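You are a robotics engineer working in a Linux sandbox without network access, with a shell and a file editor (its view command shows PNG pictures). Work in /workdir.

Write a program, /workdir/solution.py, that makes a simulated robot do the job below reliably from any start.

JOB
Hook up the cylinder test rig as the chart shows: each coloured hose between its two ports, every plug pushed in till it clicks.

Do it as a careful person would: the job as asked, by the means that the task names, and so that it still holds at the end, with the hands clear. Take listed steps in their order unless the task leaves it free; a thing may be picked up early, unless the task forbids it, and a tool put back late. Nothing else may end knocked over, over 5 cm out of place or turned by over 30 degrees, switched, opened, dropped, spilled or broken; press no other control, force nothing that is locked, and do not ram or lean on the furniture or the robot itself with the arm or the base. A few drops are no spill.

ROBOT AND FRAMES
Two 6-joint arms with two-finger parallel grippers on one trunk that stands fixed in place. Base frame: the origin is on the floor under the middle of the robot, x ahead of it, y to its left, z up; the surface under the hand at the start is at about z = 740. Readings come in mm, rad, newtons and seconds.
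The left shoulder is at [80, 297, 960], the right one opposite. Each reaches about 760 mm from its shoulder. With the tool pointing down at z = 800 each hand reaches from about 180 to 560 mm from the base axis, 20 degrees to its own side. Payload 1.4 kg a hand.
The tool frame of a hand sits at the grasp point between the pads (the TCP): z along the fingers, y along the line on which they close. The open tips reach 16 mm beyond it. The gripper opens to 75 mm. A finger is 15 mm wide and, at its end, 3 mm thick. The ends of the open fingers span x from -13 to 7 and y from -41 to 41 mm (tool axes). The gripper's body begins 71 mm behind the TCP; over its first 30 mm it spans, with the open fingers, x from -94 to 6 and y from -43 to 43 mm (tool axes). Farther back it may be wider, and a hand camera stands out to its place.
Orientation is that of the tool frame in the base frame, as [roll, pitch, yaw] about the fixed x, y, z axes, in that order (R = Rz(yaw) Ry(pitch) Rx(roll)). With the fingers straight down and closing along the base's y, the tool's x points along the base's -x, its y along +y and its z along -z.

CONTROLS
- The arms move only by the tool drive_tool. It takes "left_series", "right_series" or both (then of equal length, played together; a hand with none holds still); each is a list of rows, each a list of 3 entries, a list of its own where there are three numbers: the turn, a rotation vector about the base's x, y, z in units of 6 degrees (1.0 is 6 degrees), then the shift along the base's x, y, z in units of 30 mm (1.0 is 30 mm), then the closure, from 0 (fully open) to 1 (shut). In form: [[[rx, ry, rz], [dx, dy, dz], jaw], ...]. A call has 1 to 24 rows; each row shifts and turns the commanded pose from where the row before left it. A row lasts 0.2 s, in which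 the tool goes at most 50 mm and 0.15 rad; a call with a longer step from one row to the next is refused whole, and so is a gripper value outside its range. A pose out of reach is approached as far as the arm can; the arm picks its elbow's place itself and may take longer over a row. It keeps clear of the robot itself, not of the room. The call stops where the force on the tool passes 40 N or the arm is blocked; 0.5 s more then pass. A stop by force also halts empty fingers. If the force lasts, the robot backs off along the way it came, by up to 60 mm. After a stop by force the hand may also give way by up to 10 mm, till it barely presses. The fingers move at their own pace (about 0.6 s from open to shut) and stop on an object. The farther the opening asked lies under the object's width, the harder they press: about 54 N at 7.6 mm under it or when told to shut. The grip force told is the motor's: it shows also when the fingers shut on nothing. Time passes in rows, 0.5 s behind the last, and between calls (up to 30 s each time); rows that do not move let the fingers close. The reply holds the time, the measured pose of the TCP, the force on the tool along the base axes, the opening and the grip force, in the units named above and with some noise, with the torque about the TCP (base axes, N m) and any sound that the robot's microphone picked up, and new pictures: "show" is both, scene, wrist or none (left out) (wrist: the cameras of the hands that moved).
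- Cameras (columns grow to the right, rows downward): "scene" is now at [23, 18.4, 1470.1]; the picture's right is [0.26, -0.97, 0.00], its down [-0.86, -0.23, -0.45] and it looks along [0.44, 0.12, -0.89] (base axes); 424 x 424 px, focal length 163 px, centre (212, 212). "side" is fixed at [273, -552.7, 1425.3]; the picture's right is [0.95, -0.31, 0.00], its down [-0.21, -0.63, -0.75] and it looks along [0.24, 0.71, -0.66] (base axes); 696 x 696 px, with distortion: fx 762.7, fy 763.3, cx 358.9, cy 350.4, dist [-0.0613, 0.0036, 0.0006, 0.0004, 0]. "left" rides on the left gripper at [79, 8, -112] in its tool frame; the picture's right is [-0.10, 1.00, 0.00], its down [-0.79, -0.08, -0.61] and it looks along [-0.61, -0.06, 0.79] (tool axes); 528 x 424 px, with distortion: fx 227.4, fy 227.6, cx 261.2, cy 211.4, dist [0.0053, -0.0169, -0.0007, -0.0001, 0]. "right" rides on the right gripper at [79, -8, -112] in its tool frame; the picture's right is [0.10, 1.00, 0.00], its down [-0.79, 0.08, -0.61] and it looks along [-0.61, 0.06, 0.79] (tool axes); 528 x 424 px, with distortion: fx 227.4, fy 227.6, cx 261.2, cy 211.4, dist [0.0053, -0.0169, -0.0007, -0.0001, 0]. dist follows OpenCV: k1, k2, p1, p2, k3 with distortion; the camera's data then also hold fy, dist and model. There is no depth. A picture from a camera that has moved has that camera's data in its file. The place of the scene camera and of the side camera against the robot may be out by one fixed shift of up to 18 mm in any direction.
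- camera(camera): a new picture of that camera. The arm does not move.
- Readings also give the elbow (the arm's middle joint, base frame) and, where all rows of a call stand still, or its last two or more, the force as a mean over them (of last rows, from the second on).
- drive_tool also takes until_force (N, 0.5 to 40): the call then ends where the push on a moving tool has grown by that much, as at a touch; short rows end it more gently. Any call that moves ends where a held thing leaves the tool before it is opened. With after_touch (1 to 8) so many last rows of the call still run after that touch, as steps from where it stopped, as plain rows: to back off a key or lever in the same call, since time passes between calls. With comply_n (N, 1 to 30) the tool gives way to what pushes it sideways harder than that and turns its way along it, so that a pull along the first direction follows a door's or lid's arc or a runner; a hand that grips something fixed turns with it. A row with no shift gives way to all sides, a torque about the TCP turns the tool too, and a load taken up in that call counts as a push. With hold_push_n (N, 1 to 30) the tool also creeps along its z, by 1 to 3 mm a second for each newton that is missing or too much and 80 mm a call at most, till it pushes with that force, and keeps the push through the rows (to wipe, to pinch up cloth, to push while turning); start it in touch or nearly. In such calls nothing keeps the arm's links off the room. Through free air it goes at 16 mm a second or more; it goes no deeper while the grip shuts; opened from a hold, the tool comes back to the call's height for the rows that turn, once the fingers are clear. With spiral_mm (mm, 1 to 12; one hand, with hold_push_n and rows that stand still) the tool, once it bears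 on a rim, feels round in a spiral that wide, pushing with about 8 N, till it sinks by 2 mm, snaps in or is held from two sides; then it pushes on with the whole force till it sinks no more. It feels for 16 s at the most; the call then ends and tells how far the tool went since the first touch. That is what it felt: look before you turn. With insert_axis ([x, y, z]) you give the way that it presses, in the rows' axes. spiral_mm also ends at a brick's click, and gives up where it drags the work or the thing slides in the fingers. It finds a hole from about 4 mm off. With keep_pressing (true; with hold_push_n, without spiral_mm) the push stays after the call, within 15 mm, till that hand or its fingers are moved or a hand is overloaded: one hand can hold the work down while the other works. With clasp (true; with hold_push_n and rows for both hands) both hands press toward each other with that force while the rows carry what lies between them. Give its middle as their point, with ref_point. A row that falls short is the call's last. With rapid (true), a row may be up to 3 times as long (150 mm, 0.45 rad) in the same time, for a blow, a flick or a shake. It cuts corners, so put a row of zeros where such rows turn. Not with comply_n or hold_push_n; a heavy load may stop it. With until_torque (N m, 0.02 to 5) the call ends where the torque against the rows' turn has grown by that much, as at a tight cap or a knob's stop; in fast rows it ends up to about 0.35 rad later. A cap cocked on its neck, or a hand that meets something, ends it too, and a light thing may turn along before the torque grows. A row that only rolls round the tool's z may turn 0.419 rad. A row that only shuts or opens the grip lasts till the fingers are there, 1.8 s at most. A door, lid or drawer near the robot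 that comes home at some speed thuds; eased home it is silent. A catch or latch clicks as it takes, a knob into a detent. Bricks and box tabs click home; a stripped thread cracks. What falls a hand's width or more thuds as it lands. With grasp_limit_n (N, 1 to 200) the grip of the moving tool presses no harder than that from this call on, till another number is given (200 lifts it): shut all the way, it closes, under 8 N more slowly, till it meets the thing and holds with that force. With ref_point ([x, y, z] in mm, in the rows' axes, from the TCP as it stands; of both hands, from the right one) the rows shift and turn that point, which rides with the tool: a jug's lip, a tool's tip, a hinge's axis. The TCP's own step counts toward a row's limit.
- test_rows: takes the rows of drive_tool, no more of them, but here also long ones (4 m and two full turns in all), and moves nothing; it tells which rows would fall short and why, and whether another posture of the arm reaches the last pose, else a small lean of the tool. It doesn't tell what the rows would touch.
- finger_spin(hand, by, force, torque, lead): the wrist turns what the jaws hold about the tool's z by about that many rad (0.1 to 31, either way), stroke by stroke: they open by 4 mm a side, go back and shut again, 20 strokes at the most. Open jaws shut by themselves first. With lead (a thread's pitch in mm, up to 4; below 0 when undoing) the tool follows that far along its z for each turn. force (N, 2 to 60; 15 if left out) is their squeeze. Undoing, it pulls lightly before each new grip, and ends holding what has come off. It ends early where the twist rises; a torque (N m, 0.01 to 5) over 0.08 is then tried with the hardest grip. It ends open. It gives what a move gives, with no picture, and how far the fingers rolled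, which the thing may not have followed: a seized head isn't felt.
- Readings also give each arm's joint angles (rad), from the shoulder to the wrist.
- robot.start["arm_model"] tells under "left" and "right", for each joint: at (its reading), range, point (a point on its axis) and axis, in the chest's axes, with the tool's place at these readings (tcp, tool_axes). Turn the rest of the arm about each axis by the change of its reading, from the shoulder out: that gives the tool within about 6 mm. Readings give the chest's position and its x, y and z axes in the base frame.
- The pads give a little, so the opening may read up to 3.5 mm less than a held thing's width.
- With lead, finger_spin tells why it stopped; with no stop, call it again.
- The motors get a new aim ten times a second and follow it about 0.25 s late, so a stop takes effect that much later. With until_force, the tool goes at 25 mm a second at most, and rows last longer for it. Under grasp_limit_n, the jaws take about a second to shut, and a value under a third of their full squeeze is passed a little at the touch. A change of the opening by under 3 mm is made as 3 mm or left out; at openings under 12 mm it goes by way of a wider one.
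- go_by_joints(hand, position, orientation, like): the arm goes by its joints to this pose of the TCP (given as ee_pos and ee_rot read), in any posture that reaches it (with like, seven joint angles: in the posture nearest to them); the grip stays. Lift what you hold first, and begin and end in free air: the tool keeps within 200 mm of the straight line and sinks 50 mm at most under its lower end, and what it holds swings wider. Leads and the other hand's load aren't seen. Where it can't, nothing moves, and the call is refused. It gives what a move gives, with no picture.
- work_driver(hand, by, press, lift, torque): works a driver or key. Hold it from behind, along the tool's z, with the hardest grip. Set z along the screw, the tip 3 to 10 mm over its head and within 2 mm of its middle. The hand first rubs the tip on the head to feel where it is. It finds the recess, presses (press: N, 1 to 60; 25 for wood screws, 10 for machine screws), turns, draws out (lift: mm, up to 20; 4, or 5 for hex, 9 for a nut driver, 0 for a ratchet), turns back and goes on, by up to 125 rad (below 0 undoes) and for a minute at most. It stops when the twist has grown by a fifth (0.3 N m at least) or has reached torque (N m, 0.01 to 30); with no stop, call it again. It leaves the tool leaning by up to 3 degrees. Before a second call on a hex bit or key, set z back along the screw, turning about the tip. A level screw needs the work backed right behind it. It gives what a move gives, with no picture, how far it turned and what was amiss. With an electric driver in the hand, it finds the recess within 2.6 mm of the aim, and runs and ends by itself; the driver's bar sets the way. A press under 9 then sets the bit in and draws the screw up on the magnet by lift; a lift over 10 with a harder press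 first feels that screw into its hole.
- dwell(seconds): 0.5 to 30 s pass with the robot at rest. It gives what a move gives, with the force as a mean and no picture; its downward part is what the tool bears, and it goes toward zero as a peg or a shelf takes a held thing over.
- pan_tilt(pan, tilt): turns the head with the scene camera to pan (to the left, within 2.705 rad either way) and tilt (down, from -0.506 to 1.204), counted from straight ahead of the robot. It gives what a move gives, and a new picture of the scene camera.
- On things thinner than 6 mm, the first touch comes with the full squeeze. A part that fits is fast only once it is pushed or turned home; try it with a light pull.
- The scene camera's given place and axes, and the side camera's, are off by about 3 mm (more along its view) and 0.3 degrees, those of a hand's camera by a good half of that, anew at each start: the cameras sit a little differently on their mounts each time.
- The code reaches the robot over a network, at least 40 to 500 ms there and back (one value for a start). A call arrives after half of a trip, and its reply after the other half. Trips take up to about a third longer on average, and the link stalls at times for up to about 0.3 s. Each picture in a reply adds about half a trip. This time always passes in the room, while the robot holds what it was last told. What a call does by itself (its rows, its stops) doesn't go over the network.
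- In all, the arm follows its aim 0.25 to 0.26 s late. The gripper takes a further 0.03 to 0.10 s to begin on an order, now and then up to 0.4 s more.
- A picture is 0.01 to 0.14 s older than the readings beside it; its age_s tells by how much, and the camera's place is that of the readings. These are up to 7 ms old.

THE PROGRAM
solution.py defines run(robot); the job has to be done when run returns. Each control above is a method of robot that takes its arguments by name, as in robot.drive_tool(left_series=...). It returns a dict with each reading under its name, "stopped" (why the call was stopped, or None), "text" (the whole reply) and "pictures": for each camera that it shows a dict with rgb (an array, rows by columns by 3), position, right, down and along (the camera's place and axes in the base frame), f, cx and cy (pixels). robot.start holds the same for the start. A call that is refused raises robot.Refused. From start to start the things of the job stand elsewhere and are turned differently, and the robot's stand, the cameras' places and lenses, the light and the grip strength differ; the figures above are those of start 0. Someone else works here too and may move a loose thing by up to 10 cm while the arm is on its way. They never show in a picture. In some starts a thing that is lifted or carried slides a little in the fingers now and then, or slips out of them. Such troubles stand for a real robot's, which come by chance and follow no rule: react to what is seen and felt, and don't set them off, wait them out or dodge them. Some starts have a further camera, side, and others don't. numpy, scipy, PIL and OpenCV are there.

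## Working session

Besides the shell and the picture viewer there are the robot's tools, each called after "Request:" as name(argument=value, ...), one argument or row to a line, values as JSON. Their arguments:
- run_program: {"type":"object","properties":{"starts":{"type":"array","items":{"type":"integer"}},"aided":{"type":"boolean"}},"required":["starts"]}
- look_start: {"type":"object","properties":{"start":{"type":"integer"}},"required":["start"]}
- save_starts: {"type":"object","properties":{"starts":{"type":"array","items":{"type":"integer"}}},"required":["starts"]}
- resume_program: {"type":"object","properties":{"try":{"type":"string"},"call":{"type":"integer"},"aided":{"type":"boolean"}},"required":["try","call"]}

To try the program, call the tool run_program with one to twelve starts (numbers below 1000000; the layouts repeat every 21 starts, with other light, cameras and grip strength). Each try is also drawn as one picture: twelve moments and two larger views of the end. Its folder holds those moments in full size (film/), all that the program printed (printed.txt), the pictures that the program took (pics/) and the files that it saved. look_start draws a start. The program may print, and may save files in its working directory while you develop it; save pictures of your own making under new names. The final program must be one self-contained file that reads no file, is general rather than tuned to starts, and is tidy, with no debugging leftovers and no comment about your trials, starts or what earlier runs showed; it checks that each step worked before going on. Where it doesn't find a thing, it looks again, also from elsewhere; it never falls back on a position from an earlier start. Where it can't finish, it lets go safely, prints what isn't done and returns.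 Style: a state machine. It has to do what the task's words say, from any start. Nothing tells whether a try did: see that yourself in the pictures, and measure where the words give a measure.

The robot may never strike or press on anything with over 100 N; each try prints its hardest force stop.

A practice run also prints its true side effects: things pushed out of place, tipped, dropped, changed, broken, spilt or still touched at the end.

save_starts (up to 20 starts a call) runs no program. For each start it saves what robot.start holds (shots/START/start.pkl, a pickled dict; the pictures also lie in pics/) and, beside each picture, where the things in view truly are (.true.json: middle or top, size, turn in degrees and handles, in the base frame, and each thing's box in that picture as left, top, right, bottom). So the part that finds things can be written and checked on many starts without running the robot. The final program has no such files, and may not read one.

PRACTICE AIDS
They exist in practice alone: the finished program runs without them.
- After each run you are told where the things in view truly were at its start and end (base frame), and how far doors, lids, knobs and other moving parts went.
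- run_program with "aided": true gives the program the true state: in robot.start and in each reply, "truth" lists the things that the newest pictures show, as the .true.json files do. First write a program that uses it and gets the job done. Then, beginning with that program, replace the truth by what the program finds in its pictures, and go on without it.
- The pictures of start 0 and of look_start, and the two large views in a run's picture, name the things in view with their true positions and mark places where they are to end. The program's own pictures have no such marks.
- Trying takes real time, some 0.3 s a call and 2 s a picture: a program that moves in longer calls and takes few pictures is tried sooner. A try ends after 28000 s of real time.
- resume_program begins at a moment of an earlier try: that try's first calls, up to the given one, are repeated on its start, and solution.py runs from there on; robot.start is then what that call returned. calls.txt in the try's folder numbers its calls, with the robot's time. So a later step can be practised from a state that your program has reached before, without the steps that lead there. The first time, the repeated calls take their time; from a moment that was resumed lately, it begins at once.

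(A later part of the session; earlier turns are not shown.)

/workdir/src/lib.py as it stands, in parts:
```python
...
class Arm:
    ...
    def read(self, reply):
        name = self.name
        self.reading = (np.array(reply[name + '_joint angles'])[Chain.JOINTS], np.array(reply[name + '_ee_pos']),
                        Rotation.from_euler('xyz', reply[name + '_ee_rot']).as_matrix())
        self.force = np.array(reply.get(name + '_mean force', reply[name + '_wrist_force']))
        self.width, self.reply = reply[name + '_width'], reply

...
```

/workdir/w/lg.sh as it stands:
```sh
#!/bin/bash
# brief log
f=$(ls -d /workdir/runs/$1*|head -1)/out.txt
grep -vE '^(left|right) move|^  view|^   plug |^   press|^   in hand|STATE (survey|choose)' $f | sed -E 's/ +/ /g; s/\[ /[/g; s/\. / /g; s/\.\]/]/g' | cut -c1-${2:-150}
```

```bash
cd /workdir/w; ./lg.sh 022_start9 | grep -vE 'steer|found|held|aim' | head -150
```

```text
STATE calibrate call 0 cpu 1 t 0 16:26:22
 rig [0, 624, 624, 624, 624]
 rig [0, 560, 560, 560, 560]
 green 0 348 [-220.1 -134.7 -84.6] [-253.8 170.5 95.4]
 yellow 0 357 [-64.7 214.8 88.9] [-89.9 -91.3 -103.4]
 blue 0 489 [-30.6 -262 -77.1] [-128.2 161.7 104.5]
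 red 0 351 [-180 193.6 93.7] [-149.7 -111.6 -85.2]
CHOOSE green 0 slant 52 dist 378
 outlook True ['g 0.4', 'y 1.5', 'b 3.8', 'r 1.8']
 plan move red [-176.3 141.8 -94.7] [array([-91 , 275 , -111.3])] cost -26
STATE drag call 27 cpu 8 t 66 16:27:24
TAKE left red hose [-176 145.4 14.5 -94.7 17 0 ] 22 askew 0 cost -26 [125.7 24.2]
 grip 4.9 dz -0.5 F [-2.2 0.6 6.6]
 green 0 345 [-220.2 -134.3 -84.5] [-253.9 170.7 96.1]
 yellow 0 357 [-64.9 215 86.5] [-88.9 -89.1 -97.5]
 blue 0 492 [-30.6 -262 -77.9] [-128.2 161.8 104.3]
 red 0 363 [-77.3 325.5 72.6] [-150 27.5 -104.2]
CHOOSE green 0 slant 52 dist 378
 outlook True ['g 0.4', 'y 0.8', 'b 3.3', 'r 0.2']
 plan plug green [-220.2 -134.3 -84.5] [] cost 26
STATE plug call 47 cpu 12 t 112 16:28:08
TAKE right green plug [-220 -121.3 19.8 -69.5 33 -21 ] 28 askew 15 cost 26 [132.7 83.4]
 grip 13.8 dz 1.2 F [0.9 0.8 5.3]
 try 1 0 0
 try 1 0 -2
 SHORT stopped in row 3 (right hand): the arm was blocked; the commanded pose is now the measured one []
 try 1 0 2
 try 1 2 0
 try 1 -2 0
 green 1 309 [-22.2 -128 0 ] [-323.9 -76.4 -194.3]
 yellow 0 360 [-64.6 215.5 88.3] [-90.2 -91.1 -104.1]
 blue 0 489 [-30.9 -261.6 -77.6] [-128.1 161.9 104.8]
 red 0 363 [-77.3 325.1 72.2] [-150.1 27.3 -104.3]
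CHOOSE green 1 slant 10 dist 306
 plan plug green [-323.9 -76.4 -194.3] [] cost 21
STATE plug call 142 cpu 14 t 286 16:31:29
TAKE right green plug [-311.5 -82.1 16.5 150.7 39 7 ] 28 askew -15 cost 21 [151.6 86.6]
FAILED no room to take the green hose
STATE recover call 146 cpu 14 t 302 16:31:41
 green 1 306 [-22.2 -128 0 ] [-321.3 -84 167 ]
 yellow 0 366 [-64.5 212.3 87.9] [-89 -87.7 -99.5]
 blue 0 486 [-30.5 -262.3 -77.8] [-127.8 161.4 103.9]
 red 0 360 [-77.1 325.8 73.4] [-150.1 27.9 -104.4]
CHOOSE green 1 slant 8 dist 302
 plan plug green [-321.3 -84 167 ] [] cost 21
STATE plug call 151 cpu 15 t 319 16:31:56
TAKE right green plug [-308.1 -88 18.2 152 39 14 ] 28 askew -15 cost 21 [144.2 83.3]
FAILED no room to take the green hose
STATE recover call 155 cpu 15 t 334 16:32:08
 green 1 306 [-22.2 -128 0 ] [-319.1 -73.1 163.8]
 yellow 0 360 [-63.5 213.9 87.3] [-90.4 -90.4 -100.4]
 blue 0 489 [-30.8 -261.9 -77.1] [-127.9 161.4 103.4]
 red 0 360 [-76.8 325.6 72.7] [-150.1 27.6 -104.3]
CHOOSE green 1 slant 10 dist 302
 plan plug green [-319.1 -73.1 163.8] [] cost 11
STATE plug call 160 cpu 16 t 350 16:32:23
TAKE right green plug [-308.1 -78.4 16.7 148.8 33 7 ] 28 askew -15 cost 11 [154.3 96.3]
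FAILED no room to take the green hose
STATE recover call 163 cpu 16 t 361 16:32:33
 green 1 306 [-22.2 -128 0 ] [-321.2 -83.5 166.9]
 yellow 0 357 [-64.5 214.9 87.9] [-90.1 -90.6 -99.2]
 blue 0 492 [-31 -261.9 -77.6] [-128.2 161.7 105 ]
 red 0 363 [-77.2 325.3 72.9] [-150.1 27.6 -104.4]
CHOOSE green 1 slant 8 dist 302
 plan plug green [-321.2 -83.5 166.9] [] cost 12
STATE plug call 167 cpu 17 t 373 16:32:44
TAKE right green plug [-308 -87.5 18.2 151.9 39 14 ] 28 askew -15 cost 12 [144.2 81.7]
FAILED no room to take the green hose
STATE recover call 171 cpu 17 t 388 16:32:56
 green 1 306 [-22.2 -128 0 ] [-321.2 -83.4 166.8]
 yellow 0 354 [-64.6 215.1 87.7] [-90.4 -90.5 -102.7]
 blue 0 495 [-30.9 -262.3 -77.3] [-128.2 162 104.7]
 red 0 363 [-76.9 326.1 73.4] [-150.1 27.5 -104.6]
CHOOSE green 1 slant 8 dist 302
 plan plug green [-321.2 -83.4 166.8] [] cost 18
STATE plug call 176 cpu 18 t 405 16:33:10
TAKE right green plug [-307.1 -85.7 19.6 151.8 39 21 ] 28 askew -15 cost 18 [139.9 75.9]
FAILED no room to take the green hose
STATE recover call 180 cpu 18 t 421 16:33:21
 green 1 312 [-22.2 -128 0 ] [-323.6 -75.6 161.7]
 yellow 0 363 [-64.8 214.9 87.1] [-88.8 -87.7 -97.9]
 blue 0 492 [-30.4 -262.4 -76.6] [-128.2 161.9 105 ]
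 red 0 363 [-77.4 325.3 72.3] [-150.1 27.4 -104.7]
CHOOSE green 1 slant 10 dist 306
 plan plug green [-323.6 -75.6 161.7] [] cost -1
STATE plug call 185 cpu 19 t 437 16:33:34
TAKE right green plug [-310.5 -76.7 19.8 153.7 33 21 ] 28 askew -8 cost -1 [147.6 89 ]
FAILED no room to take the green hose
STATE recover call 189 cpu 19 t 449 16:33:43
 green 1 312 [-22.2 -128 0 ] [-324.2 -75.8 166 ]
 yellow 0 357 [-64.5 215 87.4] [-88.6 -86.6 -102.8]
 blue 0 492 [-31.5 -259 -79.6] [-128 161.6 103.9]
 red 0 363 [-77.2 325.3 72.8] [-150 28 -104.3]
CHOOSE green 1 slant 10 dist 306
 plan plug green [-324.2 -75.8 166 ] [] cost 10
STATE plug call 194 cpu 20 t 463 16:33:55
TAKE right green plug [-311.8 -81.4 16.5 151 39 7 ] 28 askew -15 cost 10 [151.7 89.1]
FAILED no room to take the green hose
STATE recover call 198 cpu 20 t 478 16:34:07
 green 1 306 [-22.2 -128 0 ] [-318.9 -72 163.4]
 yellow 0 351 [-63.7 215.1 84.2] [-89.8 -89.3 -96.8]
 blue 0 489 [-30.8 -261.9 -77.2] [-128.3 162 104.9]
 red 0 363 [-77.3 325.4 72.7] [-150.1 27.5 -104.2]
CHOOSE green 1 slant 11 dist 302
 plan plug green [-318.9 -72 163.4] [] cost -11
STATE plug call 203 cpu 21 t 494 16:34:19
TAKE right green plug [-306.7 -74.6 18.4 155.4 33 14 ] 28 askew -8 cost -11 [145.7 88.7]
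FAILED no room to take the green hose
STATE recover call 206 cpu 21 t 506 16:34:28
 green 1 297 [-22.2 -128 0 ] [-310.9 -75.7 163.3]
 yellow 0 360 [-64.2 212.9 86.9] [-90.5 -90.6 -102 ]
 blue 0 492 [-30.7 -262.4 -76 ] [-127.9 161.5 103.7]
 red 0 363 [-77.1 325.5 72.5] [-150.2 27.7 -104.3]
CHOOSE yellow 0 slant 73 dist 229
 outlook True ['y 0.3', 'b 3.3', 'r 0.2']
 plan plug yellow [-64.2 212.9 86.9] [] cost -21
STATE plug call 210 cpu 24 t 517 16:34:39
TAKE left yellow plug [-65 199.3 14.5 86.9 39 0 ] 24 askew 0 cost -21 [23 24.2]
 grip 13.5 dz -1.6 F [-2.7 -0.1 6.4]
 try OUT 0 0
 green 1 309 [-22.2 -128 0 ] [-323.9 -76.7 166.1]
 yellow 1 303 [-22.2 128 0 ] [-250.1 -44 -121.1]
 blue 0 492 [-30.7 -262 -77.1] [-128.1 161.9 105 ]
 red 0 360 [-77.6 325.4 73.6] [-150.1 27.3 -105.2]
CHOOSE yellow 1 slant 37 dist 286
 plan plug yellow [-250.1 -44 -121.1] [] cost 0
STATE plug call 249 cpu 25 t 596 16:36:20
TAKE left yellow plug [-243.8 -33.5 14.7 -121.1 33 0 ] 28 askew 0 cost 0 [137.4 29.3]
 grip 13.5 dz 0.3 F [0.9 1.6 9 ]
 try P 0 0
 green 1 312 [-22.2 -128 0 ] [-324.3 -75.3 161.3]
 blue 0 489 [-30.9 -261.8 -78.4] [-128.2 162.1 104.7]
 red 0 363 [-77.5 325.8 73 ] [-150.1 27.8 -104.1]
CHOOSE blue 0 slant 75 dist 404
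 outlook True ['b 2.3', 'r 0.2']
 plan move red [-150.1 27.8 -104.1] [array([-55 , 15 , -86.3])] cost -41
STATE drag call 289 cpu 27 t 678 16:38:06
TAKE right red plug [-152.9 16.7 14.8 75.9 30 0 ] 28 askew 180 cost -41 [104.6 14.2]
 grip 13.5 dz -0.1 F [-0.5 -0.9 7.7]
 green 1 312 [-22.2 -128 0 ] [-323.9 -76.1 163.6]
 blue 0 492 [-30.8 -262.1 -77.8] [-128.4 161.9 103.3]
 red 0 354 [-68.3 320.3 92.9] [-56.5 14.5 -88.2]
CHOOSE blue 0 slant 75 dist 404
 outlook True ['b 1.1', 'r 0.3']
 plan plug blue [-30.8 -262.1 -77.8] [] cost 15
STATE plug call 309 cpu 29 t 719 16:38:50
TAKE right blue plug [-36 -251.1 16.4 -69.8 33 7 ] 24 askew 8 cost 15 [5.1 6.6]
 grip 13.5 dz -3.6 F [-3.2 0.8 6.6]
 try 2 0 0
 SHORT stopped in row 4 (right hand): the arm was blocked; the commanded pose is now the measured one []
```

```bash
cd /workdir/w; for s in 0 4 7 9 13 20; do echo == $s; grep -E 'FAILED|SHORT' ../runs/022_start$s/out.txt | cut -c1-120| uniq -c; grep -c 'try' ../runs/022_start$s/out.txt; grep -E 'STATE (plug|drag|swing)' ../runs/022_start$s/out.txt | cut -d' ' -f2 | sort | uniq -c | tr '\n' ' '; done; cat sv.py
```

```text
== 0
      3   SHORT stopped in row 4 (left hand): the arm was blocked; the commanded pose is now the measured one []
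      1 FAILED the red plug does not go into port AIR
21
      5 drag       9 plug       2 swing == 4
      2 FAILED the green plug does not go into port B
      6 FAILED the green hose is not where it was
      1 FAILED the yellow plug does not go into port OUT
      1 FAILED the yellow plug does not go into port P
      1 FAILED no way to take the yellow hose
      1   SHORT stopped in row 1 (left hand): the arm was blocked; the commanded pose is now the measured one []
      1 FAILED the left arm was held up
      4 FAILED the yellow hose is not where it was
      8 FAILED the blue hose is not where it was
      1   SHORT stopped in row 4 (left hand): the arm was blocked; the commanded pose is now the measured one []
      8 FAILED the red hose is not where it was
48
      8 drag      34 plug      14 swing == 7
      1 FAILED the yellow plug does not go into port OUT
      1   SHORT stopped in row 1 (right hand): the arm was blocked; the commanded pose is now the measured one []
      1 FAILED the right arm was held up
      1   SHORT stopped in row 4 (right hand): the arm was blocked; the commanded pose is now the measured one []
      7 FAILED no way to take the blue hose
      1   SHORT stopped in row 4 (left hand): the arm was blocked; the commanded pose is now the measured one []
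      1 FAILED the red plug does not go into port AIR
27
      6 drag      10 plug      41 swing == 9
      1   SHORT stopped in row 3 (right hand): the arm was blocked; the commanded pose is now the measured one []
      8 FAILED no room to take the green hose
      3   SHORT stopped in row 4 (right hand): the arm was blocked; the commanded pose is now the measured one []
      1 FAILED the blue plug is not seen in the fingers
      3 FAILED the blue plug does not go into port A
43
      2 drag      19 plug       1 swing == 13
8
      7 drag       8 plug == 20
      2 FAILED the yellow plug is not seen in the fingers
      6 FAILED the yellow hose is not where it was
      1   SHORT stopped in row 4 (right hand): the arm was blocked; the commanded pose is now the measured one []
      1   SHORT stopped in row 4 (right hand): the force on the tool passed its limit at 40 N (the readings are from after the s
      1   SHORT stopped in row 4 (right hand): the force on the tool passed its limit at 50 N (the readings are from after the s
      1 FAILED the right arm was held up
      4 FAILED the blue hose is not found
      1   SHORT stopped in row 9 (right hand): the force on the tool passed its limit at 46 N (the readings are from after the s
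      1 FAILED the right arm was held up
      1 FAILED the blue hose is not found
      1 FAILED the blue hose is not where it was
      8 FAILED the red hose is not found
9
      5 drag      13 plug # sv.py run [first last cols k]: top views of the surveys
from s1 import *
run=sys.argv[1]; arms,V=load(run+'*'); ims=[]; idx=[i for i,v in enumerate(V) if 'survey' in v.reply]
a,b=(int(sys.argv[2]),int(sys.argv[3])) if len(sys.argv)>3 else (0,99); cols=int(sys.argv[4]) if len(sys.argv)>4 else 4; k=float(sys.argv[5]) if len(sys.argv)>5 else 0.9
for n,i in list(enumerate(idx))[a:b]:
    im=0; tot=1e-9
    for v in V[i-1:i+1]:
        w=v.shows(TABLE)*(300/norm(TABLE-v.place))**12; im=im+w[...,None]*sample(v.rgb,v.pixels(TABLE)); tot=tot+w
    im=cv2.resize(np.clip((im/tot[...,None])[...,::-1],0,255).astype(np.uint8),None,fx=k,fy=k,interpolation=cv2.INTER_CUBIC)
    px=lambda p:(((p[...,:2]-TABLE[0,0,:2])/CELL+.5)*k)[...,::-1].astype(np.int32)
    for c,s,l,pl in V[i].reply['survey']:
        if l is not None:
            for p in l[::6]: im[tuple(np.clip(px(p)[::-1],0,np.array(im.shape[:2])-1))]=255
            if s<2:
                for p in pl[s:]: cv2.circle(im,tuple(map(int,px(p[:3]))),int(8*k),BGR[c],1)
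    im=im[::-1,::-1].copy(); cv2.putText(im,'%d c%d'%(n,V[i].reply['n']),(3,im.shape[0]-4),0,.45,(255,255,255)); ims.append(im)
print(len(idx)); grid(ims,cols)
```

```bash
cd /workdir/w; cat > ins.sh <<'E'
#!/bin/bash
# ins.sh RUN CALL: the insertion log of the plug state that begins at CALL
f=$(ls -d /workdir/runs/$1*|head -1)/out.txt
awk -v c="$2" '/^STATE/{on=($4==c)} on' $f | grep -vE '^(left|right) move|^   plug ' | sed -E 's/ +/ /g; s/\[ /[/g; s/\. / /g; s/\.\]/]/g; s/ \]/]/g' | cut -c1-${3:-140}
E
chmod +x ins.sh; ./ins.sh 022_start9 47
```

```text
STATE choose call 47 cpu 9 t 112 16:28:05
CHOOSE green 0 slant 52 dist 378
 outlook True ['g 0.4', 'y 0.8', 'b 3.3', 'r 0.2']
 plan plug green [-220.2 -134.3 -84.5] [] cost 26
STATE plug call 47 cpu 12 t 112 16:28:08
TAKE right green plug [-220 -121.3 19.8 -69.5 33 -21] 28 askew 15 cost 26 [132.7 83.4]
 view #15 right ports 1 edges 86 innov [4.1 -0.6 1.7] [-0.1 0.1 -0.4]
 found [-0.1 -7.2 -0.3 0.5 -1.3] drift [2.5 -0.6 1.3]
 steer [2 3.5 -0.1] was [-0.7 -5.7 1.7] F [-2 -1.6 1.1]
 steer [-1.1 0.5 -0.9] was [1.2 1.7 1.5] F [-1.3 -1.8 1.3]
 grip 13.8 dz 1.2 F [0.9 0.8 5.3]
 in hand [13.1 0 -12.7]
 try 1 0 0
 view #16 right ports 5 edges 169 innov [-0.6 0 -0.1] [-0 -0.1 -0]
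 held [-50.8 -126.3 40.7 -0.7 -0.2] moved [-0.7 0.6 -0.5 -0.2 -0.2] quality 0.30 drift [-0.3 0 0.1]
 steer [1.1 -0.7 0.2] was [-7.6 1.5 -2.2] F [-1.8 0.1 0.3]
 steer [0.7 0.1 1.2] was [-1.4 -0.8 1.2] F [-1.9 -1.6 0.9]
 steer [-0.5 0.1 -0.1] was [-1.8 0.1 2.2] F [-3 -1.8 0.4]
 steer [-0.6 -0 -1.1] was [-2.5 0 0.7] F [-3.5 -1.3 1]
 steer [-2.1 0.5 -1.4] was [-2.6 -0.1 -0.3] F [-3.3 -0.6 0.1]
 aim tip [-0.1 0.5 -2.2] [1 0 -0.4]
 press 5 depth -0.4 tip [1.4 -0 -0.7] [-1.3 33.3 -0.3] F [-6.1 -0.5 -0.7] rel [-0 0]
 press 10 depth -1.0 tip [2.5 -0.5 -0.3] [-1.5 33.2 -0.3] F [-11.9 -1.1 -1.1] rel [-0.2 -0.3]
 press 15 depth 0.5 tip [3.5 -0.7 0.3] [-1.5 33.4 -0.2] F [-10.1 1 0.8] rel [-0.8 -0.9]
 press 19 depth -0.2 tip [4.6 -1.3 1.1] [-1.6 33.7 -0.1] F [-16 0.9 0.3] rel [-0.3 -0.5]
 press 22 depth 0.6 tip [5.1 -1.8 1.4] [-1.7 33.8 -0] F [-14.9 3 2.2] rel [0.2 -0.3]
 press 25 depth -0.2 tip [5.9 -1 2] [-1.8 34 -0] F [-20.6 -1.4 -0.6] rel [1.7 0.8]
 press 28 depth -0.6 tip [6.3 -1.1 2.2] [-1.8 34 -0.1] F [-23.1 -2.3 0.2] rel [1 0.5]
 press 30 depth 0.4 tip [7 -1.7 2.6] [-1.9 34.2 -0.2] F [-22.1 -0.2 -0.1] rel [-0.2 0.6]
 press 0 depth 0.6 tip [0.2 -0.9 -3] [-1.2 33.2 -0.1] F [1.1 1.4 -0.8] rel [-0 0]
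 try 1 0 -2
 view #17 right ports 4 edges 176 innov [-0.1 -1.8 -2.4] [-0 -0.5 -0.2]
 held [-46.3 -131 34.7 -1.1 0.3] moved [-0.7 0.1 -0.5 -0.4 -0.2] quality 0.34 drift [0.3 -2 -1.2]
 steer [-0.3 0.4 0.1] was [-3.1 -3.3 -5.9] F [2 0.6 -0.6]
 steer [1 0.9 4.2] was [-2.8 0.4 1.1] F [-3.5 -0.5 -0.4]
 steer [-0.6 1 0.6] was [-1.5 0.9 5.2] F [-3.1 -1.4 0.5]
 steer [0.4 0.3 0.8] was [-2.6 1 1.4] F [-4.4 -1.8 2.4]
 steer [-1.3 -0.6 0.9] was [-1.6 0.3 1.6] F [-5.4 -1.7 3.4]
 aim tip [0.7 -0.5 0.1] [1 0 -0.4]
 press 5 depth 0.0 tip [1.9 -1 0.9] [-0.6 34.1 0.2] F [-6.3 0.3 5] rel [-0 0]
 press 10 depth 0.6 tip [3.5 -0.9 2.2] [-0.8 34.4 0.2] F [-9.6 -0.1 2.9] rel [0.2 2.5]
 press 15 depth 7.3 tip [10.9 -1.5 5] [-1.2 35.7 0.5] F [-11.9 -0.9 -2.6] rel [0.1 4]
 press 19 depth 5.9 tip [12.9 -3.1 4.2] [-1.2 34.8 -0.1] F [-23.4 -1.4 5] rel [-0.3 2.7]
 press 22 depth 8.1 tip [13.7 -3.3 5.6] [-1.2 35.1 -0.1] F [-18.9 1.3 1.4] rel [-1 5.1]
 press 25 depth 7.2 tip [15.9 -3.3 5.4] [-1.1 35.2 -0.1] F [-28.9 -2.6 3.2] rel [-0.3 5.8]
 press 28 depth 8.8 tip [16.9 -3.6 6.6] [-1.3 35.3 -0.2] F [-27.1 -1.1 -0.7] rel [-1.6 7.4]
 SHORT stopped in row 3 (right hand): the arm was blocked; the commanded pose is now the measured one []
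 press 30 depth 10.1 tip [11.1 -2.6 2.9] [-0.7 34.1 -0.3] F [-3.3 1.6 0.8] rel [-2.2 7.1]
 press 0 depth 9.2 tip [9.7 -1.7 1.4] [-0.6 33.8 -0.3] F [-1.8 -0.2 2.7] rel [-0 0]
 try 1 0 2
 view #18 right ports 4 edges 178 innov [-0.1 -1 -1.3] [-0 -0.1 -0.1]
 held [-39 -127.5 45.7 -0.1 1.1] moved [0.4 -0.4 0.3 0.1 -0.4] quality 0.33 drift [0 -1 -0.9]
 steer [-0 -0.9 -0.1] was [4.2 0.7 1.6] F [3.2 1.2 -2.5]
 steer [-1.2 0.2 1.5] was [-2.5 -0.9 0.8] F [-1.8 -1.3 0]
 steer [-0.2 0.1 0.8] was [-3.7 0.1 2.5] F [-3 -1.3 0.2]
 steer [-0.6 1.3 0.7] was [-2.2 0 1.6] F [-2.5 -1.2 0.2]
 steer [-1.8 -0.1 0.5] was [-2.6 1.2 1.5] F [-2.9 -1 1]
 aim tip [0.2 -0 -0.2] [1 0 -0.4]
 press 5 depth 2.3 tip [3.3 -1.2 -0.7] [-1 34.3 0] F [-3.5 0.2 -1.4] rel [-0 0]
 press 10 depth 3.6 tip [6.2 -1.4 -0.3] [-1.1 34.3 0] F [-8.8 -1.4 -1.6] rel [0.1 -0.7]
 press 15 depth 4.8 tip [8.5 -2.5 0.7] [-1.4 34.2 0] F [-12.4 -0.2 -3.3] rel [-0.6 -1.5]
 press 19 depth 6.7 tip [11.4 -2.7 0.8] [-1.5 34.5 0.2] F [-16 -0.6 -0.9] rel [-0.7 -3.2]
 press 22 depth 6.9 tip [12.4 -3.6 0.8] [-1.7 34.6 0.1] F [-18.6 0.3 2.7] rel [-1 -3.7]
 press 25 depth 7.4 tip [13.7 -3.6 1.6] [-1.7 34.7 0.2] F [-20.9 0.5 -0.6] rel [-0.9 -2.3]
 press 28 depth 7.6 tip [14.7 -3.7 2.1] [-1.8 34.8 0.2] F [-23.7 -0.1 -0.7] rel [-0.6 -2.6]
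 press 30 depth 8.7 tip [15.1 -3.9 2.1] [-1.9 34.9 0.3] F [-21.4 2.2 0.6] rel [-0.7 -3]
 press 0 depth 8.6 tip [8.8 -1.6 -1.5] [-1.2 33.9 0] F [-0.6 0.4 2.3] rel [0 -0]
 try 1 2 0
 view #19 right ports 5 edges 171 innov [0.1 -1.3 -1.5] [0 -0.3 -0.1]
 held [-44.7 -127.4 38.9 -0.3 0.5] moved [-0.5 0.1 -0.3 -0.1 0] quality 0.43 drift [0.3 -1.4 -0.8]
 steer [-1.9 -0.5 -1.4] was [-1.5 -1.3 -3.7] F [1.9 0.1 -1.9]
 steer [-0.7 -0.5 3.1] was [-4.4 -0.6 -0.4] F [-1.6 -1 0.3]
 steer [-1.6 -0.4 0.5] was [-3.2 -0.5 4.1] F [-3.7 -1.6 0.7]
 aim tip [-3.6 -0.5 1.3] [1 0 -0.4]
 press 5 depth -0.8 tip [1.2 0.3 2] [-0.6 33.9 -0.1] F [-6.8 -1.7 2] rel [-0 0]
 press 10 depth -1.3 tip [3 -0.8 1.1] [-0.7 33.4 -0.4] F [-14.1 -0.4 3.3] rel [-0.9 1]
 press 15 depth 0.3 tip [4 -1.3 2.2] [-1 33.7 -0.4] F [-12.5 1.7 1.1] rel [-1.1 2.6]
 press 0 depth -0.7 tip [0.4 -0.3 -2.6] [-0.4 32.7 -0.1] F [-3.7 -0.5 1] rel [-0 0]
 try 1 -2 0
 view #20 right ports 5 edges 179 innov [-0.8 -0.2 -1.5] [0 -0.3 0]
 held [-47.4 -129.1 37 -0.2 -0] moved [0.1 -0.1 0.1 0.2 0.1] quality 0.46 drift [-0.4 -0.1 -0.7]
 steer [-0.7 -0.2 0.2] was [-4.2 1 -5.9] F [1.5 1.2 -1.7]
 steer [0.7 0.5 3.4] was [-3.2 -0.3 1.2] F [-3.6 -0.6 0.3]
 steer [1.5 -0.6 0.4] was [-1.8 0.5 4.5] F [-4.6 -1.7 0.8]
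 steer [-0.7 -0.4 1.1] was [-0.5 -0.7 1.2] F [-2.4 -0.2 0.4]
 steer [-1 1 0.1] was [-2.7 -0.4 1.9] F [-3.8 -1.2 1.6]
 steer [-2.8 0.5 0.3] was [-3 1 1] F [-7.7 -0.3 5.2]
 aim tip [1.2 0.6 -1.3] [1 0 -0.4]
 press 5 depth 1.9 tip [4.1 0.5 0.9] [-1.2 33.3 0.4] F [-7.1 -0.1 0.9] rel [-0 0]
 press 10 depth 6.7 tip [9.5 0.3 1.6] [-1.4 34 0.6] F [-9.6 -0.3 0] rel [-0.1 0.4]
 press 15 depth 6.7 tip [12.1 -0.4 1.5] [-1.6 33.5 0.4] F [-18 -0.5 2.7] rel [-0.2 0.4]
 press 19 depth 7.8 tip [14.1 -0.6 2.3] [-1.7 33.7 0.6] F [-21.1 -0.5 1.8] rel [-0.5 1.8]
 press 22 depth 13.0 tip [18.7 -1 3.1] [-2 34.6 0.4] F [-19 -0.8 -0.9] rel [-0.8 2.7] heard: snap
 press 0 depth 12.3 tip [14.1 1 -0.7] [-1.3 32.9 0.2] F [-6.1 -1.4 2.5] rel [-0 0]
 press -4 depth 12.0 tip [12.3 1.9 -1.6] [-1 32.8 0.3] F [-1.1 -0.1 5.7] rel [-0 0]
 press 0 depth 12.9 tip [13.9 0.3 -1.2] [-1.2 33 0.3] F [-3.5 0.1 4.4] rel [-0 0]
```

```bash
cd /workdir/w; cat > tries.py <<'E'
import sys,re,glob
for d in sorted(sum([glob.glob('/workdir/runs/%s*'%a) for a in sys.argv[1:]],[])):
    L=open(d+'/out.txt').read().split('\n'); out=[]
    for l in L:
        if l.startswith('STATE'):
            call=l.split()[3]; cur=None
        if l.startswith('   try'):
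            if cur is None: cur=[call,l.split()[1],0,'']; out.append(cur)
            cur[2]+=1
        if l.startswith('FAILED') and cur: cur[3]='F'
    print(d[14:],' '.join('c%s:%s x%d%s'%tuple(c) for c in out))
E
python3 tries.py 022
```

```text
022_start0 c44:1 x1 c85:B x1 c195:OUT x6 c308:P x1 c365:2 x1 c407:A x1 c449:AIR x8F c574:AIR x1 c621:IN x1
022_start13 c68:1 x1 c109:B x1 c187:OUT x1 c224:P x1 c326:2 x1 c368:A x1 c409:AIR x1 c447:IN x1
022_start20 c46:1 x1 c85:B x1 c166:OUT x1 c204:P x1F c226:P x1F c290:2 x4F
022_start4 c69:1 x1 c121:B x8F c251:B x8F c448:OUT x8F c574:OUT x1 c613:P x8F c928:P x8F c1135:AIR x6
022_start7 c46:1 x1 c86:B x1 c125:OUT x8F c258:OUT x1 c425:P x1 c482:2 x4F c565:2 x1 c1002:AIR x8F c1121:AIR x1 c1171:IN x1
022_start9 c47:1 x5 c210:OUT x1 c249:P x1 c309:2 x8F c430:2 x1 c480:A x8F c600:A x8F c725:A x8F c854:A x1 c894:AIR x1 c932:IN x1
```

```bash
cd /workdir/w; ./ins.sh 022_start0 449 | grep -v steer | head -60; ./ins.sh 022_start0 574 | grep -v steer | head -24
```

```text
STATE choose call 449 cpu 34 t 821 16:43:12
CHOOSE red 0 slant 81 dist 255
 outlook True ['r 0.9']
 plan plug red [-74.3 317.8 87.4] [] cost 0
STATE plug call 449 cpu 34 t 821 16:43:12
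TAKE left red plug [-74.8 305.6 14.7 87.4 33 0] 28 askew 0 cost 0 [26.5 37.8]
 view #57 left ports 1 edges 40 innov [1.4 2.4 1.9] [-0.2 0.5 -0.1]
 found [0.1 -0.2 -0.9 3.5 -0.5] drift [0 -0 0]
 grip 13.7 dz -0.9 F [0.4 -1.1 5.9]
 in hand [11.3 0 -7.2]
 try AIR 0 0
 view #58 left ports 1 edges 129 innov [-0.1 -1.6 0] [0.1 -0.3 0.1]
 held [-48.4 263.9 41.8 0.7 0.3] moved [-0.2 0.4 -0.1 -0.5 0.6] quality 0.33 drift [0.1 -1 0.6]
 aim tip [2.2 -0.5 -1.7] [1 -0 -0.4]
 press 5 depth 3.0 tip [4.5 -1.9 -0.3] [0.1 32.6 -0.6] F [-4.9 -0.7 2.4] rel [-0 0]
 press 10 depth 6.4 tip [9.6 -2 0.6] [-0 33.1 -0.7] F [-10.9 -1.4 0.2] rel [-0.4 1.2]
 press 15 depth 4.9 tip [10.9 -2.9 0.8] [-0.2 32.6 -1.1] F [-20 -1.9 6.8] rel [-1 1.3]
 press 19 depth 7.3 tip [12.2 -3.7 1.9] [-0.2 33 -1.1] F [-16.1 1 6.5] rel [-2 4.7]
 press 22 depth 6.1 tip [13.9 -3.6 2.8] [-0.3 33.3 -1.2] F [-26.2 -1.2 3.7] rel [-1.5 7.9]
 SHORT stopped in row 4 (left hand): the arm was blocked; the commanded pose is now the measured one []
 press 25 depth 1.8 tip [8.9 -2.7 0] [-0.1 32.1 -0.9] F [-23.6 -0.2 2.3] rel [-2.1 9.8]
 press 0 depth 9.5 tip [7.5 0 0.5] [0.2 33.1 -0.8] F [6.6 0.2 -6.4] rel [-0 0]
 try AIR 0 -2
 view #59 left ports 1 edges 116 innov [-0.6 -1.3 -0.9] [-0 -0.3 0]
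 held [-44.9 260.8 39.8 0 1.7] moved [0.3 -0 0.2 -0.4 0.6] quality 0.38 drift [-0.3 -1.1 -0.2]
 aim tip [0.1 -1 -1.6] [1 -0 -0.3]
 press 5 depth -0.1 tip [1 -0.6 -0.5] [0.1 33.8 -0.9] F [-3.9 -0.8 -0.1] rel [-0 0]
 press 10 depth 3.0 tip [5.7 -1.2 1.9] [-0.3 34.6 -1.2] F [-9.1 -1.2 -0.6] rel [-0.4 -0]
 press 15 depth 3.6 tip [8.2 -3.3 2.7] [-0.6 34.2 -1.4] F [-15.4 -1.2 1.5] rel [-1 -0.3]
 press 0 depth 3.8 tip [5.1 -1.3 0.2] [-0.3 33.5 -1.2] F [-4.1 -0.8 3.3] rel [-0 0]
 try AIR 0 2
 view #60 left ports 1 edges 136 innov [-0.3 -0.4 -0.5] [0 -0.2 0.2]
 held [-41.2 264.2 44.6 -0 1.5] moved [0.1 -0.2 0.1 -0.3 0.5] quality 0.34 drift [-0.1 0.1 0.1]
 aim tip [2.3 -0.2 -2.2] [1 -0 -0.3]
 press 5 depth 2.7 tip [3.2 -0.4 -0.7] [-0.6 32.7 0] F [-1.7 -0.2 -5.2] rel [-0 0]
 press 10 depth 1.7 tip [4 -1 -0.6] [-0.7 32.8 0] F [-7.5 -1.1 -3.6] rel [-0.1 -2.6]
 press 15 depth 3.7 tip [5.1 -1.3 -0.5] [-0.7 32.9 -0.2] F [-4.8 0 -4.9] rel [-0.7 -4.4]
 press 0 depth 2.0 tip [2.4 -0.8 -2.2] [-0.8 32.2 -0] F [-1.3 -0.2 -1] rel [-0 -0]
 try AIR 2 0
 view #61 left ports 1 edges 132 innov [-0.1 -1 -0.3] [0 -0.2 0]
 held [-48.4 265.1 38.8 -0.2 0.4] moved [-0.5 0 -0.3 -0.2 0.6] quality 0.38 drift [-0 -0.8 0]
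 aim tip [-3.6 0.4 0.6] [1 -0.1 -0.4]
 press 5 depth -0.6 tip [0.5 -0.2 2.5] [-0.3 34.1 0.2] F [-3.8 -0.2 2.6] rel [-0 0]
 press 10 depth -1.8 tip [2.2 -1 2.3] [-0.4 33.6 0] F [-13.3 -0.1 2.7] rel [-0.1 1.3]
 press 15 depth -0.7 tip [3.4 -0.8 3] [-0.4 33.9 0.1] F [-13.5 0.3 1.3] rel [-0.1 2.7]
 press 0 depth -0.5 tip [-0.2 -0.3 -0] [-0.4 33.1 0.2] F [-0.9 -0.1 1.5] rel [0 0]
 try AIR -2 0
 view #62 left ports 1 edges 134 innov [-0.5 0 -0.5] [-0 -0.2 0.2]
 held [-45.7 261.5 40.1 -0.3 0.7] moved [0.2 -0.3 0.1 0.2 0.6] quality 0.32 drift [-0.3 0.4 0]
 aim tip [2.3 0.6 -1.9] [1 -0.1 -0.3]
 press 5 depth 3.1 tip [4 0.5 0.1] [-0.9 33.1 0.6] F [-2.8 0.9 -1.8] rel [0 0]
 press 10 depth 3.4 tip [6.1 -0 0.3] [-1.1 33.3 0.6] F [-9 0.6 -2.3] rel [0.5 -0.9]
 press 15 depth 6.9 tip [10 0.2 1.3] [-1 33.8 0.7] F [-10.4 0.1 -3.5] rel [0.7 -2.1]
 press 19 depth 5.1 tip [10.9 0 0.9] [-1.1 33.5 0.5] F [-19.4 -1 4.2] rel [0.8 -3.8]
 press 22 depth 6.9 tip [11.9 -0.3 1.9] [-1.1 33.7 0.5] F [-16.9 0.2 1.6] rel [0.3 -1.7]
 press 25 depth 6.4 tip [12.8 -0.5 2.9] [-1.1 33.8 0.5] F [-21.5 0.3 -2.3] rel [0.4 -0.9]
 press 28 depth 6.8 tip [13.1 -0.3 2.7] [-1.1 33.8 0.5] F [-21.1 -0.2 0.6] rel [0.5 -2.1]
 press 30 depth 5.8 tip [13.8 -0.8 2.8] [-1.2 33.9 0.4] F [-26.5 0.4 2.6] rel [0.4 -1.8]
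 press 0 depth 7.5 tip [7.4 1 -0.8] [-1.1 33.1 0.6] F [0.1 0.5 1.7] rel [0 -0]
 try AIR 0 0
STATE choose call 574 cpu 37 t 1022 16:47:59
CHOOSE red 0 slant 7 dist 270
 outlook True ['r 1.0']
 plan plug red [-56.7 309.1 21] [] cost 2
STATE plug call 574 cpu 37 t 1022 16:47:59
TAKE left red plug [-68.1 304.7 14.7 21 33 0] 28 askew 0 cost 2 [32 119.7]
 view #68 left ports 2 edges 81 innov [0.2 0.8 0.5] [-0.2 -0.2 0.1]
 found [0.7 0.7 -0.9 -0.7 -0.5] drift [0.3 0.7 0.8]
 grip 13.7 dz -0.3 F [-1 -0.1 2.8]
 in hand [12.1 0 -7.2]
 try AIR 0 0
 view #69 left ports 1 edges 140 innov [-0 -1.2 0.1] [0.2 -0.3 -0.1]
 held [-45.3 263.5 42.6 -0.4 0.5] moved [-1.2 0.3 -0.9 -0.5 0.3] quality 0.43 drift [0.3 -1.2 0.8]
 aim tip [-1 -1.4 -1.6] [1 -0.1 -0.4]
 press 5 depth -1.8 tip [-0.2 0.1 -0.1] [-0.4 32.3 -0.4] F [-5.2 -0.8 3.5] rel [-0 0]
 press 10 depth -2.6 tip [1.9 -2 0.5] [-0.7 32.5 -0.5] F [-14.8 -1.8 4.4] rel [-0.4 1.7]
 press 15 depth 6.2 tip [9.1 -3.4 3.7] [-1.2 34.2 -0.8] F [-9.9 -0.3 -3.9] rel [-1.2 3.9]
 press 19 depth 5.9 tip [12.8 -3.6 2.9] [-1.2 33.1 -1.1] F [-23.2 -1.5 6] rel [-1.4 2]
 press 22 depth 7.7 tip [13.6 -4.5 3.7] [-1.4 33.3 -1.2] F [-19.4 1.5 4] rel [-2.1 5]
 press 25 depth 12.0 tip [18.9 -4 5] [-1.4 34.2 -1.1] F [-22.9 0.3 -2.1] rel [-1.4 7] heard: snap
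 press 0 depth 10.9 tip [12.7 -1.9 0.4] [-1.1 32.2 -0.6] F [-6 -0.5 4.3] rel [-0 0]
 press -4 depth 11.2 tip [11.4 -0.6 -0.5] [-0.9 32.2 -0.5] F [-0.6 -0 7.4] rel [-0 0]
 press 0 depth 11.0 tip [12.7 -2 0.2] [-1 32.1 -0.6] F [-5.7 -0.7 4.1] rel [-0 0]
```

```bash
cd /workdir/w; cat hv.py s1.py; for s in 0 13 20 4 7 9; do echo == $s; awk '/^TAKE/{t=$0} /in hand/{ih=$0; print t, ih; n=0} /^   held/{if(n++==0) print $0}  /snap/{print "      SNAP"}' ../runs/022_start$s/out.txt | sed -E 's/ +/ /g; s/\[ /[/g; s/\. / /g; s/\.\]/]/g; s/ \]/]/g' | tr '\n' ' ' | sed 's/TAKE/\n/g' | sed -E 's/cost [-0-9]+ \[[^]]*\]//; s/held \[[^]]*\]//; s/drift \[[^]]*\]//'; echo; done
```

```text
from off import *
arms,V=load(sys.argv[1]+'*'); ims=[]
for i,v in enumerate(V):
    if 'held' in v.__dict__ or 'seated' in v.__dict__:
        c=v.pixels(v.tcp+v.tool@[0,0,8]); k=3; im=cv2.resize(cv2.getRectSubPix(np.uint8(255*(v.rgb[...,::-1]/255)**.7),(120,100),tuple(map(float,c))),None,fx=k,fy=k,interpolation=cv2.INTER_CUBIC)
        px=lambda p:tuple(map(int,(p-c+[60,50])*k))
        if 'held' in v.__dict__:
            pl=v.held[1]
            for p in sleeve_outline(v,pl,32)[1]: cv2.circle(im,px(p),1,(255,255,255),-1)
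            cv2.circle(im,px(v.pixels(pl[:3]+TIP*plug_axes(pl)[:,0])),2,(0,255,255),-1)
        for p in PORT_ROW: cv2.circle(im,px(v.pixels(p)),2,(0,0,255),-1)
        cv2.putText(im,'#%d %s'%(i,'seated' if 'seated' in v.__dict__ else ''),(3,14),0,.5,(255,255,255)); ims.append(im)
a,b=map(int,sys.argv[2:4]) if len(sys.argv)>3 else (0,12)
grid(ims[a:b],4)
from off import *
import time
BGR={'red':(0,0,255),'yellow':(0,255,255),'green':(0,255,0),'blue':(255,128,0)}
def draw(V,lines=None,k=1.5):
    maps=top_view(V); im=0; tot=1e-9
    for v in V:
        w=v.shows(TABLE)*(300/norm(TABLE-v.place))**12; im=im+w[...,None]*sample(v.rgb,v.pixels(TABLE)); tot=tot+w
    im=(im/tot[...,None])[...,::-1]*0.8
    im=cv2.resize(np.clip(im,0,255).astype(np.uint8),None,fx=k,fy=k); L={}
    px=lambda p:(((p[...,:2]-TABLE[0,0,:2])/CELL+.5)*k)[...,::-1].astype(np.int32)
    for c in maps:
        l=trace(maps[c]); L[c]=l
        if l is not None:
            cv2.polylines(im,[px(l)],False,(255,255,255),1)
            for e in (l,l[::-1]):
                p=plug_at_end(e); cv2.circle(im,tuple(map(int,px(p[:3]))),9,BGR[c],1); cv2.line(im,tuple(map(int,px(p[:3]))),tuple(map(int,px(p[:3]+30*heading(p[3])))),BGR[c],1)
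    return im[::-1,::-1].copy(),L
if __name__=='__main__':
    ims=[]
    for n in (2,3,4,5,7,8,9,10,16):
        arms,V=load('016_start%d'%n); V=[v for v in V if v.tcp[2]>175]; t=time.time(); im,L=draw(V); ims.append(im)
        print(n,len(V),'%.1fs'%(time.time()-t),' '.join('%s%d %s'%(c[0],len(l)*3,' '.join(str((plug_at_end(e)[:2]+2*heading(plug_at_end(e)[3])[:2]+ORI[n]).round().astype(int)) for e in (l,l[::-1]))) for c,l in L.items() if l is not None))
    grid(ims,3)
== 0

 right green plug [-84.3 -172.1 14.7 -57.3 33 0] 28 askew 0  in hand [11.3 0 -7.2]   moved [2 0.2 1.4 0.1 -0.1] quality 0.43   SNAP 
 right green plug [-254.1 27 14.5 124.7 39 0] 28 askew 0  in hand [11.1 0 -7]   moved [2.3 0.4 1.6 -0.3 0] quality 0.48   SNAP 
 left yellow plug [-170.5 179.6 14.7 85.7 33 0] 28 askew 0  in hand [11.5 0 -7.2]   moved [-0 -0 -0 -0.3 0.3] quality 0.48   SNAP 
 left yellow plug [-223.1 -44.3 14.7 -112.9 33 0] 28 askew 0  in hand [12.6 0 -7.2]   moved [0.3 -0.5 0.2 0.1 -0.2] quality 0.41   SNAP 
 right blue plug [-67.3 -229.7 16.7 -63.2 33 7] 28 askew 0  in hand [11.7 0 -9.2]   moved [3.2 0 2.1 -0.2 0.3] quality 0.49   SNAP 
 right blue plug [-230.1 93.7 14.7 99.1 33 0] 28 askew 0  in hand [9.9 0 -7.2]   moved [3 0.3 2 -0.3 -0] quality 0.43   SNAP 
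 left red plug [-74.8 305.6 14.7 87.4 33 0] 28 askew 0  in hand [11.3 0 -7.2]   moved [-0.2 0.4 -0.1 -0.5 0.6] quality 0.33  
 left red plug [-68.1 304.7 14.7 21 33 0] 28 askew 0  in hand [12.1 0 -7.2]   moved [-1.2 0.3 -0.9 -0.5 0.3] quality 0.43   SNAP 
 left red plug [-245.1 91.2 14.7 -119 33 0] 28 askew 0  in hand [11.4 0 -7.2]   moved [-0.9 0.2 -0.7 0.3 0] quality 0.43   SNAP 
== 13

 right green plug [-129 -270.5 14.7 -74.8 33 0] 28 askew 0  in hand [11.6 0 -7.2]   moved [1.9 1.4 1.3 -0.7 0] quality 0.29   SNAP 
 right green plug [-277.6 -10.3 14.1 139.9 45 0] 28 askew 0  in hand [13.5 0 -6.6]   moved [2.5 1.1 1.7 -0.2 0.1] quality 0.29   SNAP 
 left yellow plug [-48.9 39.6 18.4 54.3 33 -14] 28 askew 0  in hand [11.5 0 -10.7]   moved [0 1 0 -0.5 0] quality 0.52   SNAP 
 left yellow plug [-254.8 -19.3 16.7 -127.4 33 -7] 28 askew 0  in hand [11.9 0 -9.6]   moved [1.2 0.5 0.8 0.1 0.1] quality 0.43   SNAP 
 right blue plug [-57.9 -278.6 14.7 -71.9 33 0] 28 askew 0  in hand [12.3 0 -7.2]   moved [2.7 1 1.8 -0.5 0.1] quality 0.28   SNAP 
 right blue plug [-220.7 97.6 14.7 96 33 0] 28 askew 0  in hand [10.8 0 -7.2]   moved [1.7 0.7 1.1 -0 0.5] quality 0.39   SNAP 
 left red plug [-86.1 308.2 14.7 84.6 33 0] 28 askew 0  in hand [10.8 0 -7.2]   moved [-1 0.8 -0.7 -0.3 0.3] quality 0.43   SNAP 
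 left red plug [-259.7 121.2 16.5 -128.6 39 -7] 28 askew 0  in hand [12.8 0 -9.2]   moved [0.6 0.5 0.4 -0.2 0.5] quality 0.46   SNAP 
== 20

 right green plug [-216.6 -288.5 16.7 -99.6 33 -7] 28 askew 0  in hand [11.9 0 -10.1]   moved [2.1 0.6 1.5 -0 -0.3] quality 0.40   SNAP 
 right green plug [-182.3 80.2 19.8 103.1 33 21] 28 askew 0  in hand [9.9 0 -13.2]   moved [1.9 0.1 1.3 -0.2 -0.2] quality 0.37   SNAP 
 left yellow plug [-67.1 280.7 14.7 67.4 33 0] 28 askew 0  in hand [10.9 0 -7.2]   moved [-0.4 0.2 -0.3 -0.1 -0.1] quality 0.54   SNAP 
 left yellow plug [-216.4 -61.5 14.5 -109.5 39 0] 28 askew 0  in hand [10.9 0 -7]   moved [1.6 -0.4 1.1 0 -0] quality 0.12  
 left yellow plug [-216.9 -59.7 14.1 -109.8 45 0] 28 askew 0  in hand [11.2 0 -6.6]   moved [1.2 0.5 0.8 -0 -0] quality 0.07  
 right blue plug [-184.4 -207.3 18.4 -85.8 33 -14] 28 askew 15  in hand [12.2 0 -11.3]   moved [1.5 0.3 1 -0.6 -0.4] quality 0.39  
== 4

 right green plug [-166.7 -247.5 14.7 -71.4 33 0] 28 askew 15  in hand [10.2 0 -7.2]   moved [2.8 0.8 2 -0.6 -0.1] quality 0.36   SNAP 
 right green plug [-227.4 46.9 18.2 114.4 39 14] 28 askew 0  in hand [13 0 -11]   moved [1.7 1.1 1.2 -0.4 -0.2] quality 0.34  
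 right green plug [-239.8 39 18 121.4 45 21] 21 askew 0  in hand [14 0 -11.7]   moved [-1.8 0.8 -1.2 0 -0.2] quality 0.33  
 left yellow plug [-30 194.9 19.1 77.6 33 -21] 24 askew -8  in hand [11.6 0 -11.8]   moved [1.5 0.9 1.1 0.7 0.1] quality 0.41  
 left yellow plug [-30.8 192.5 18.9 78 39 -21] 24 askew 0  in hand [12 0 -11.2]   moved [0.7 0.4 0.5 0.2 -0.1] quality 0.44   SNAP 
 left yellow plug [-114 -99.1 14.1 -55.2 45 0] 28 askew 8  in hand [11 0 -6.6]   moved [-6.2 0.5 -4.3 0.1 -0.7] quality 0.33  
 left yellow plug [-200.9 -70.3 14.1 -103.4 45 0] 28 askew 0  in hand [14.5 0 -6.6]   moved [-2.6 -0.3 -1.8 0.6 -0] quality 0.48  
 left red plug [-80.3 299 16.4 102.9 33 -7] 24 askew 0  in hand [11.6 0 -9.1]   moved [0.7 0.2 0.4 -0.1 0] quality 0.41   SNAP 
== 7

 right green plug [-80.3 -172.3 14.7 -69.4 33 0] 28 askew 0  in hand [11.8 0 -7.2]   moved [0.8 0.2 0.6 -0.5 -0.2] quality 0.30   SNAP 
 right green plug [-249.7 31.4 14.5 122.3 39 0] 28 askew 0  in hand [11.5 0 -7]   moved [0.2 0.8 0.1 -0.2 -0.1] quality 0.39   SNAP 
 left yellow plug [-68.9 74.9 16.7 65.2 33 -7] 28 askew -8  in hand [12 0 -9.5]   moved [1.7 -0.4 1.2 -0.1 0.6] quality 0.38  
 left yellow plug [-68.7 83.7 14.7 64.2 33 0] 28 askew 0  in hand [11.2 0 -7.2]   moved [0.1 -0.2 0 0.1 0.1] quality 0.45   SNAP 
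 left yellow plug [-229.7 -38.9 14.7 -118.4 33 0] 28 askew 0  in hand [10.6 0 -7.2]   moved [1.4 -0.1 0.9 -0.5 0.2] quality 0.42   SNAP 
 right blue plug [-43.5 -192.6 14.7 -84.2 33 0] 28 askew 0  in hand [12.1 0 -7.2]   moved [2.2 0.7 1.5 -0.2 0.2] quality 0.33  
 right blue plug [-38.2 -200.3 14.7 -75.7 33 0] 24 askew 0  in hand [11.2 0 -7.2]   moved [2.8 0.4 1.9 -0.1 0.3] quality 0.29   SNAP 
 left red plug [-71.3 302.5 14.7 95.8 33 0] 28 askew 0  in hand [12.1 0 -7.2]   moved [2.3 0.3 1.5 0.2 -0.2] quality 0.48  
 left red plug [-64.2 303.5 14.7 86.5 33 0] 28 askew 0  in hand [12.3 0 -7.2]   moved [1.3 0.4 0.9 -0 0.4] quality 0.39   SNAP 
 left red plug [-278.5 149.1 16.5 -140.1 39 -7] 28 askew 0  in hand [13.2 0 -9.2]   moved [1.6 -0.2 1.1 -0.3 0.6] quality 0.34   SNAP 
== 9

 right green plug [-220 -121.3 19.8 -69.5 33 -21] 28 askew 15  in hand [13.1 0 -12.7]   moved [-0.7 0.6 -0.5 -0.2 -0.2] quality 0.30   SNAP 
 left yellow plug [-65 199.3 14.5 86.9 39 0] 24 askew 0  in hand [12.5 0 -7]   moved [1.4 0.2 1 -0 0.2] quality 0.39   SNAP 
 left yellow plug [-243.8 -33.5 14.7 -121.1 33 0] 28 askew 0  in hand [10.2 0 -7.2]   moved [2.2 -0.1 1.5 -0.4 0.2] quality 0.50   SNAP 
 right blue plug [-36 -251.1 16.4 -69.8 33 7] 24 askew 8  in hand [11.1 0 -9.2]   moved [2.3 0.5 1.6 0.6 0] quality 0.40  
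 right blue plug [-34.1 -252.6 18.4 -63.4 33 14] 28 askew 0  in hand [10.3 0 -10.7]   moved [1.2 0.1 0.8 0.3 0.3] quality 0.46   SNAP 
 right blue plug [-191.7 102.2 19.1 77.1 33 -21] 24 askew -8  in hand [10.5 0 -12.4]   moved [0.7 1.2 0.5 0.7 0.2] quality 0.40  
 right blue plug [-191.5 95.5 18.9 74.3 39 -21] 24 askew -8  in hand [11.1 0 -12]   moved [0.8 0.1 0.6 0.1 0.5] quality 0.31  
 right blue plug [-192.4 90.7 18.6 73.5 45 -21] 24 askew -8  in hand [14.2 0 -11.2]   moved [1.5 0.7 1.1 0.8 -0.1] quality 0.30  
 right blue plug [-189.5 91 19.1 78.9 33 -21] 24 askew 0  in hand [9.1 0 -11]   moved [0.1 -0.1 0 0.1 0.5] quality 0.55   SNAP 
 left red plug [-67.6 308.1 14.7 92.7 33 0] 28 askew 0  in hand [11.4 0 -7.2]   moved [2.7 -0 1.8 -0.4 0.4] quality 0.44   SNAP 
 left red plug [-263.3 122.8 14.7 -129.6 33 0] 28 askew 0  in hand [10.4 0 -7.2]   moved [1.2 -0.4 0.8 -0.1 0.8] quality 0.38   SNAP 
```

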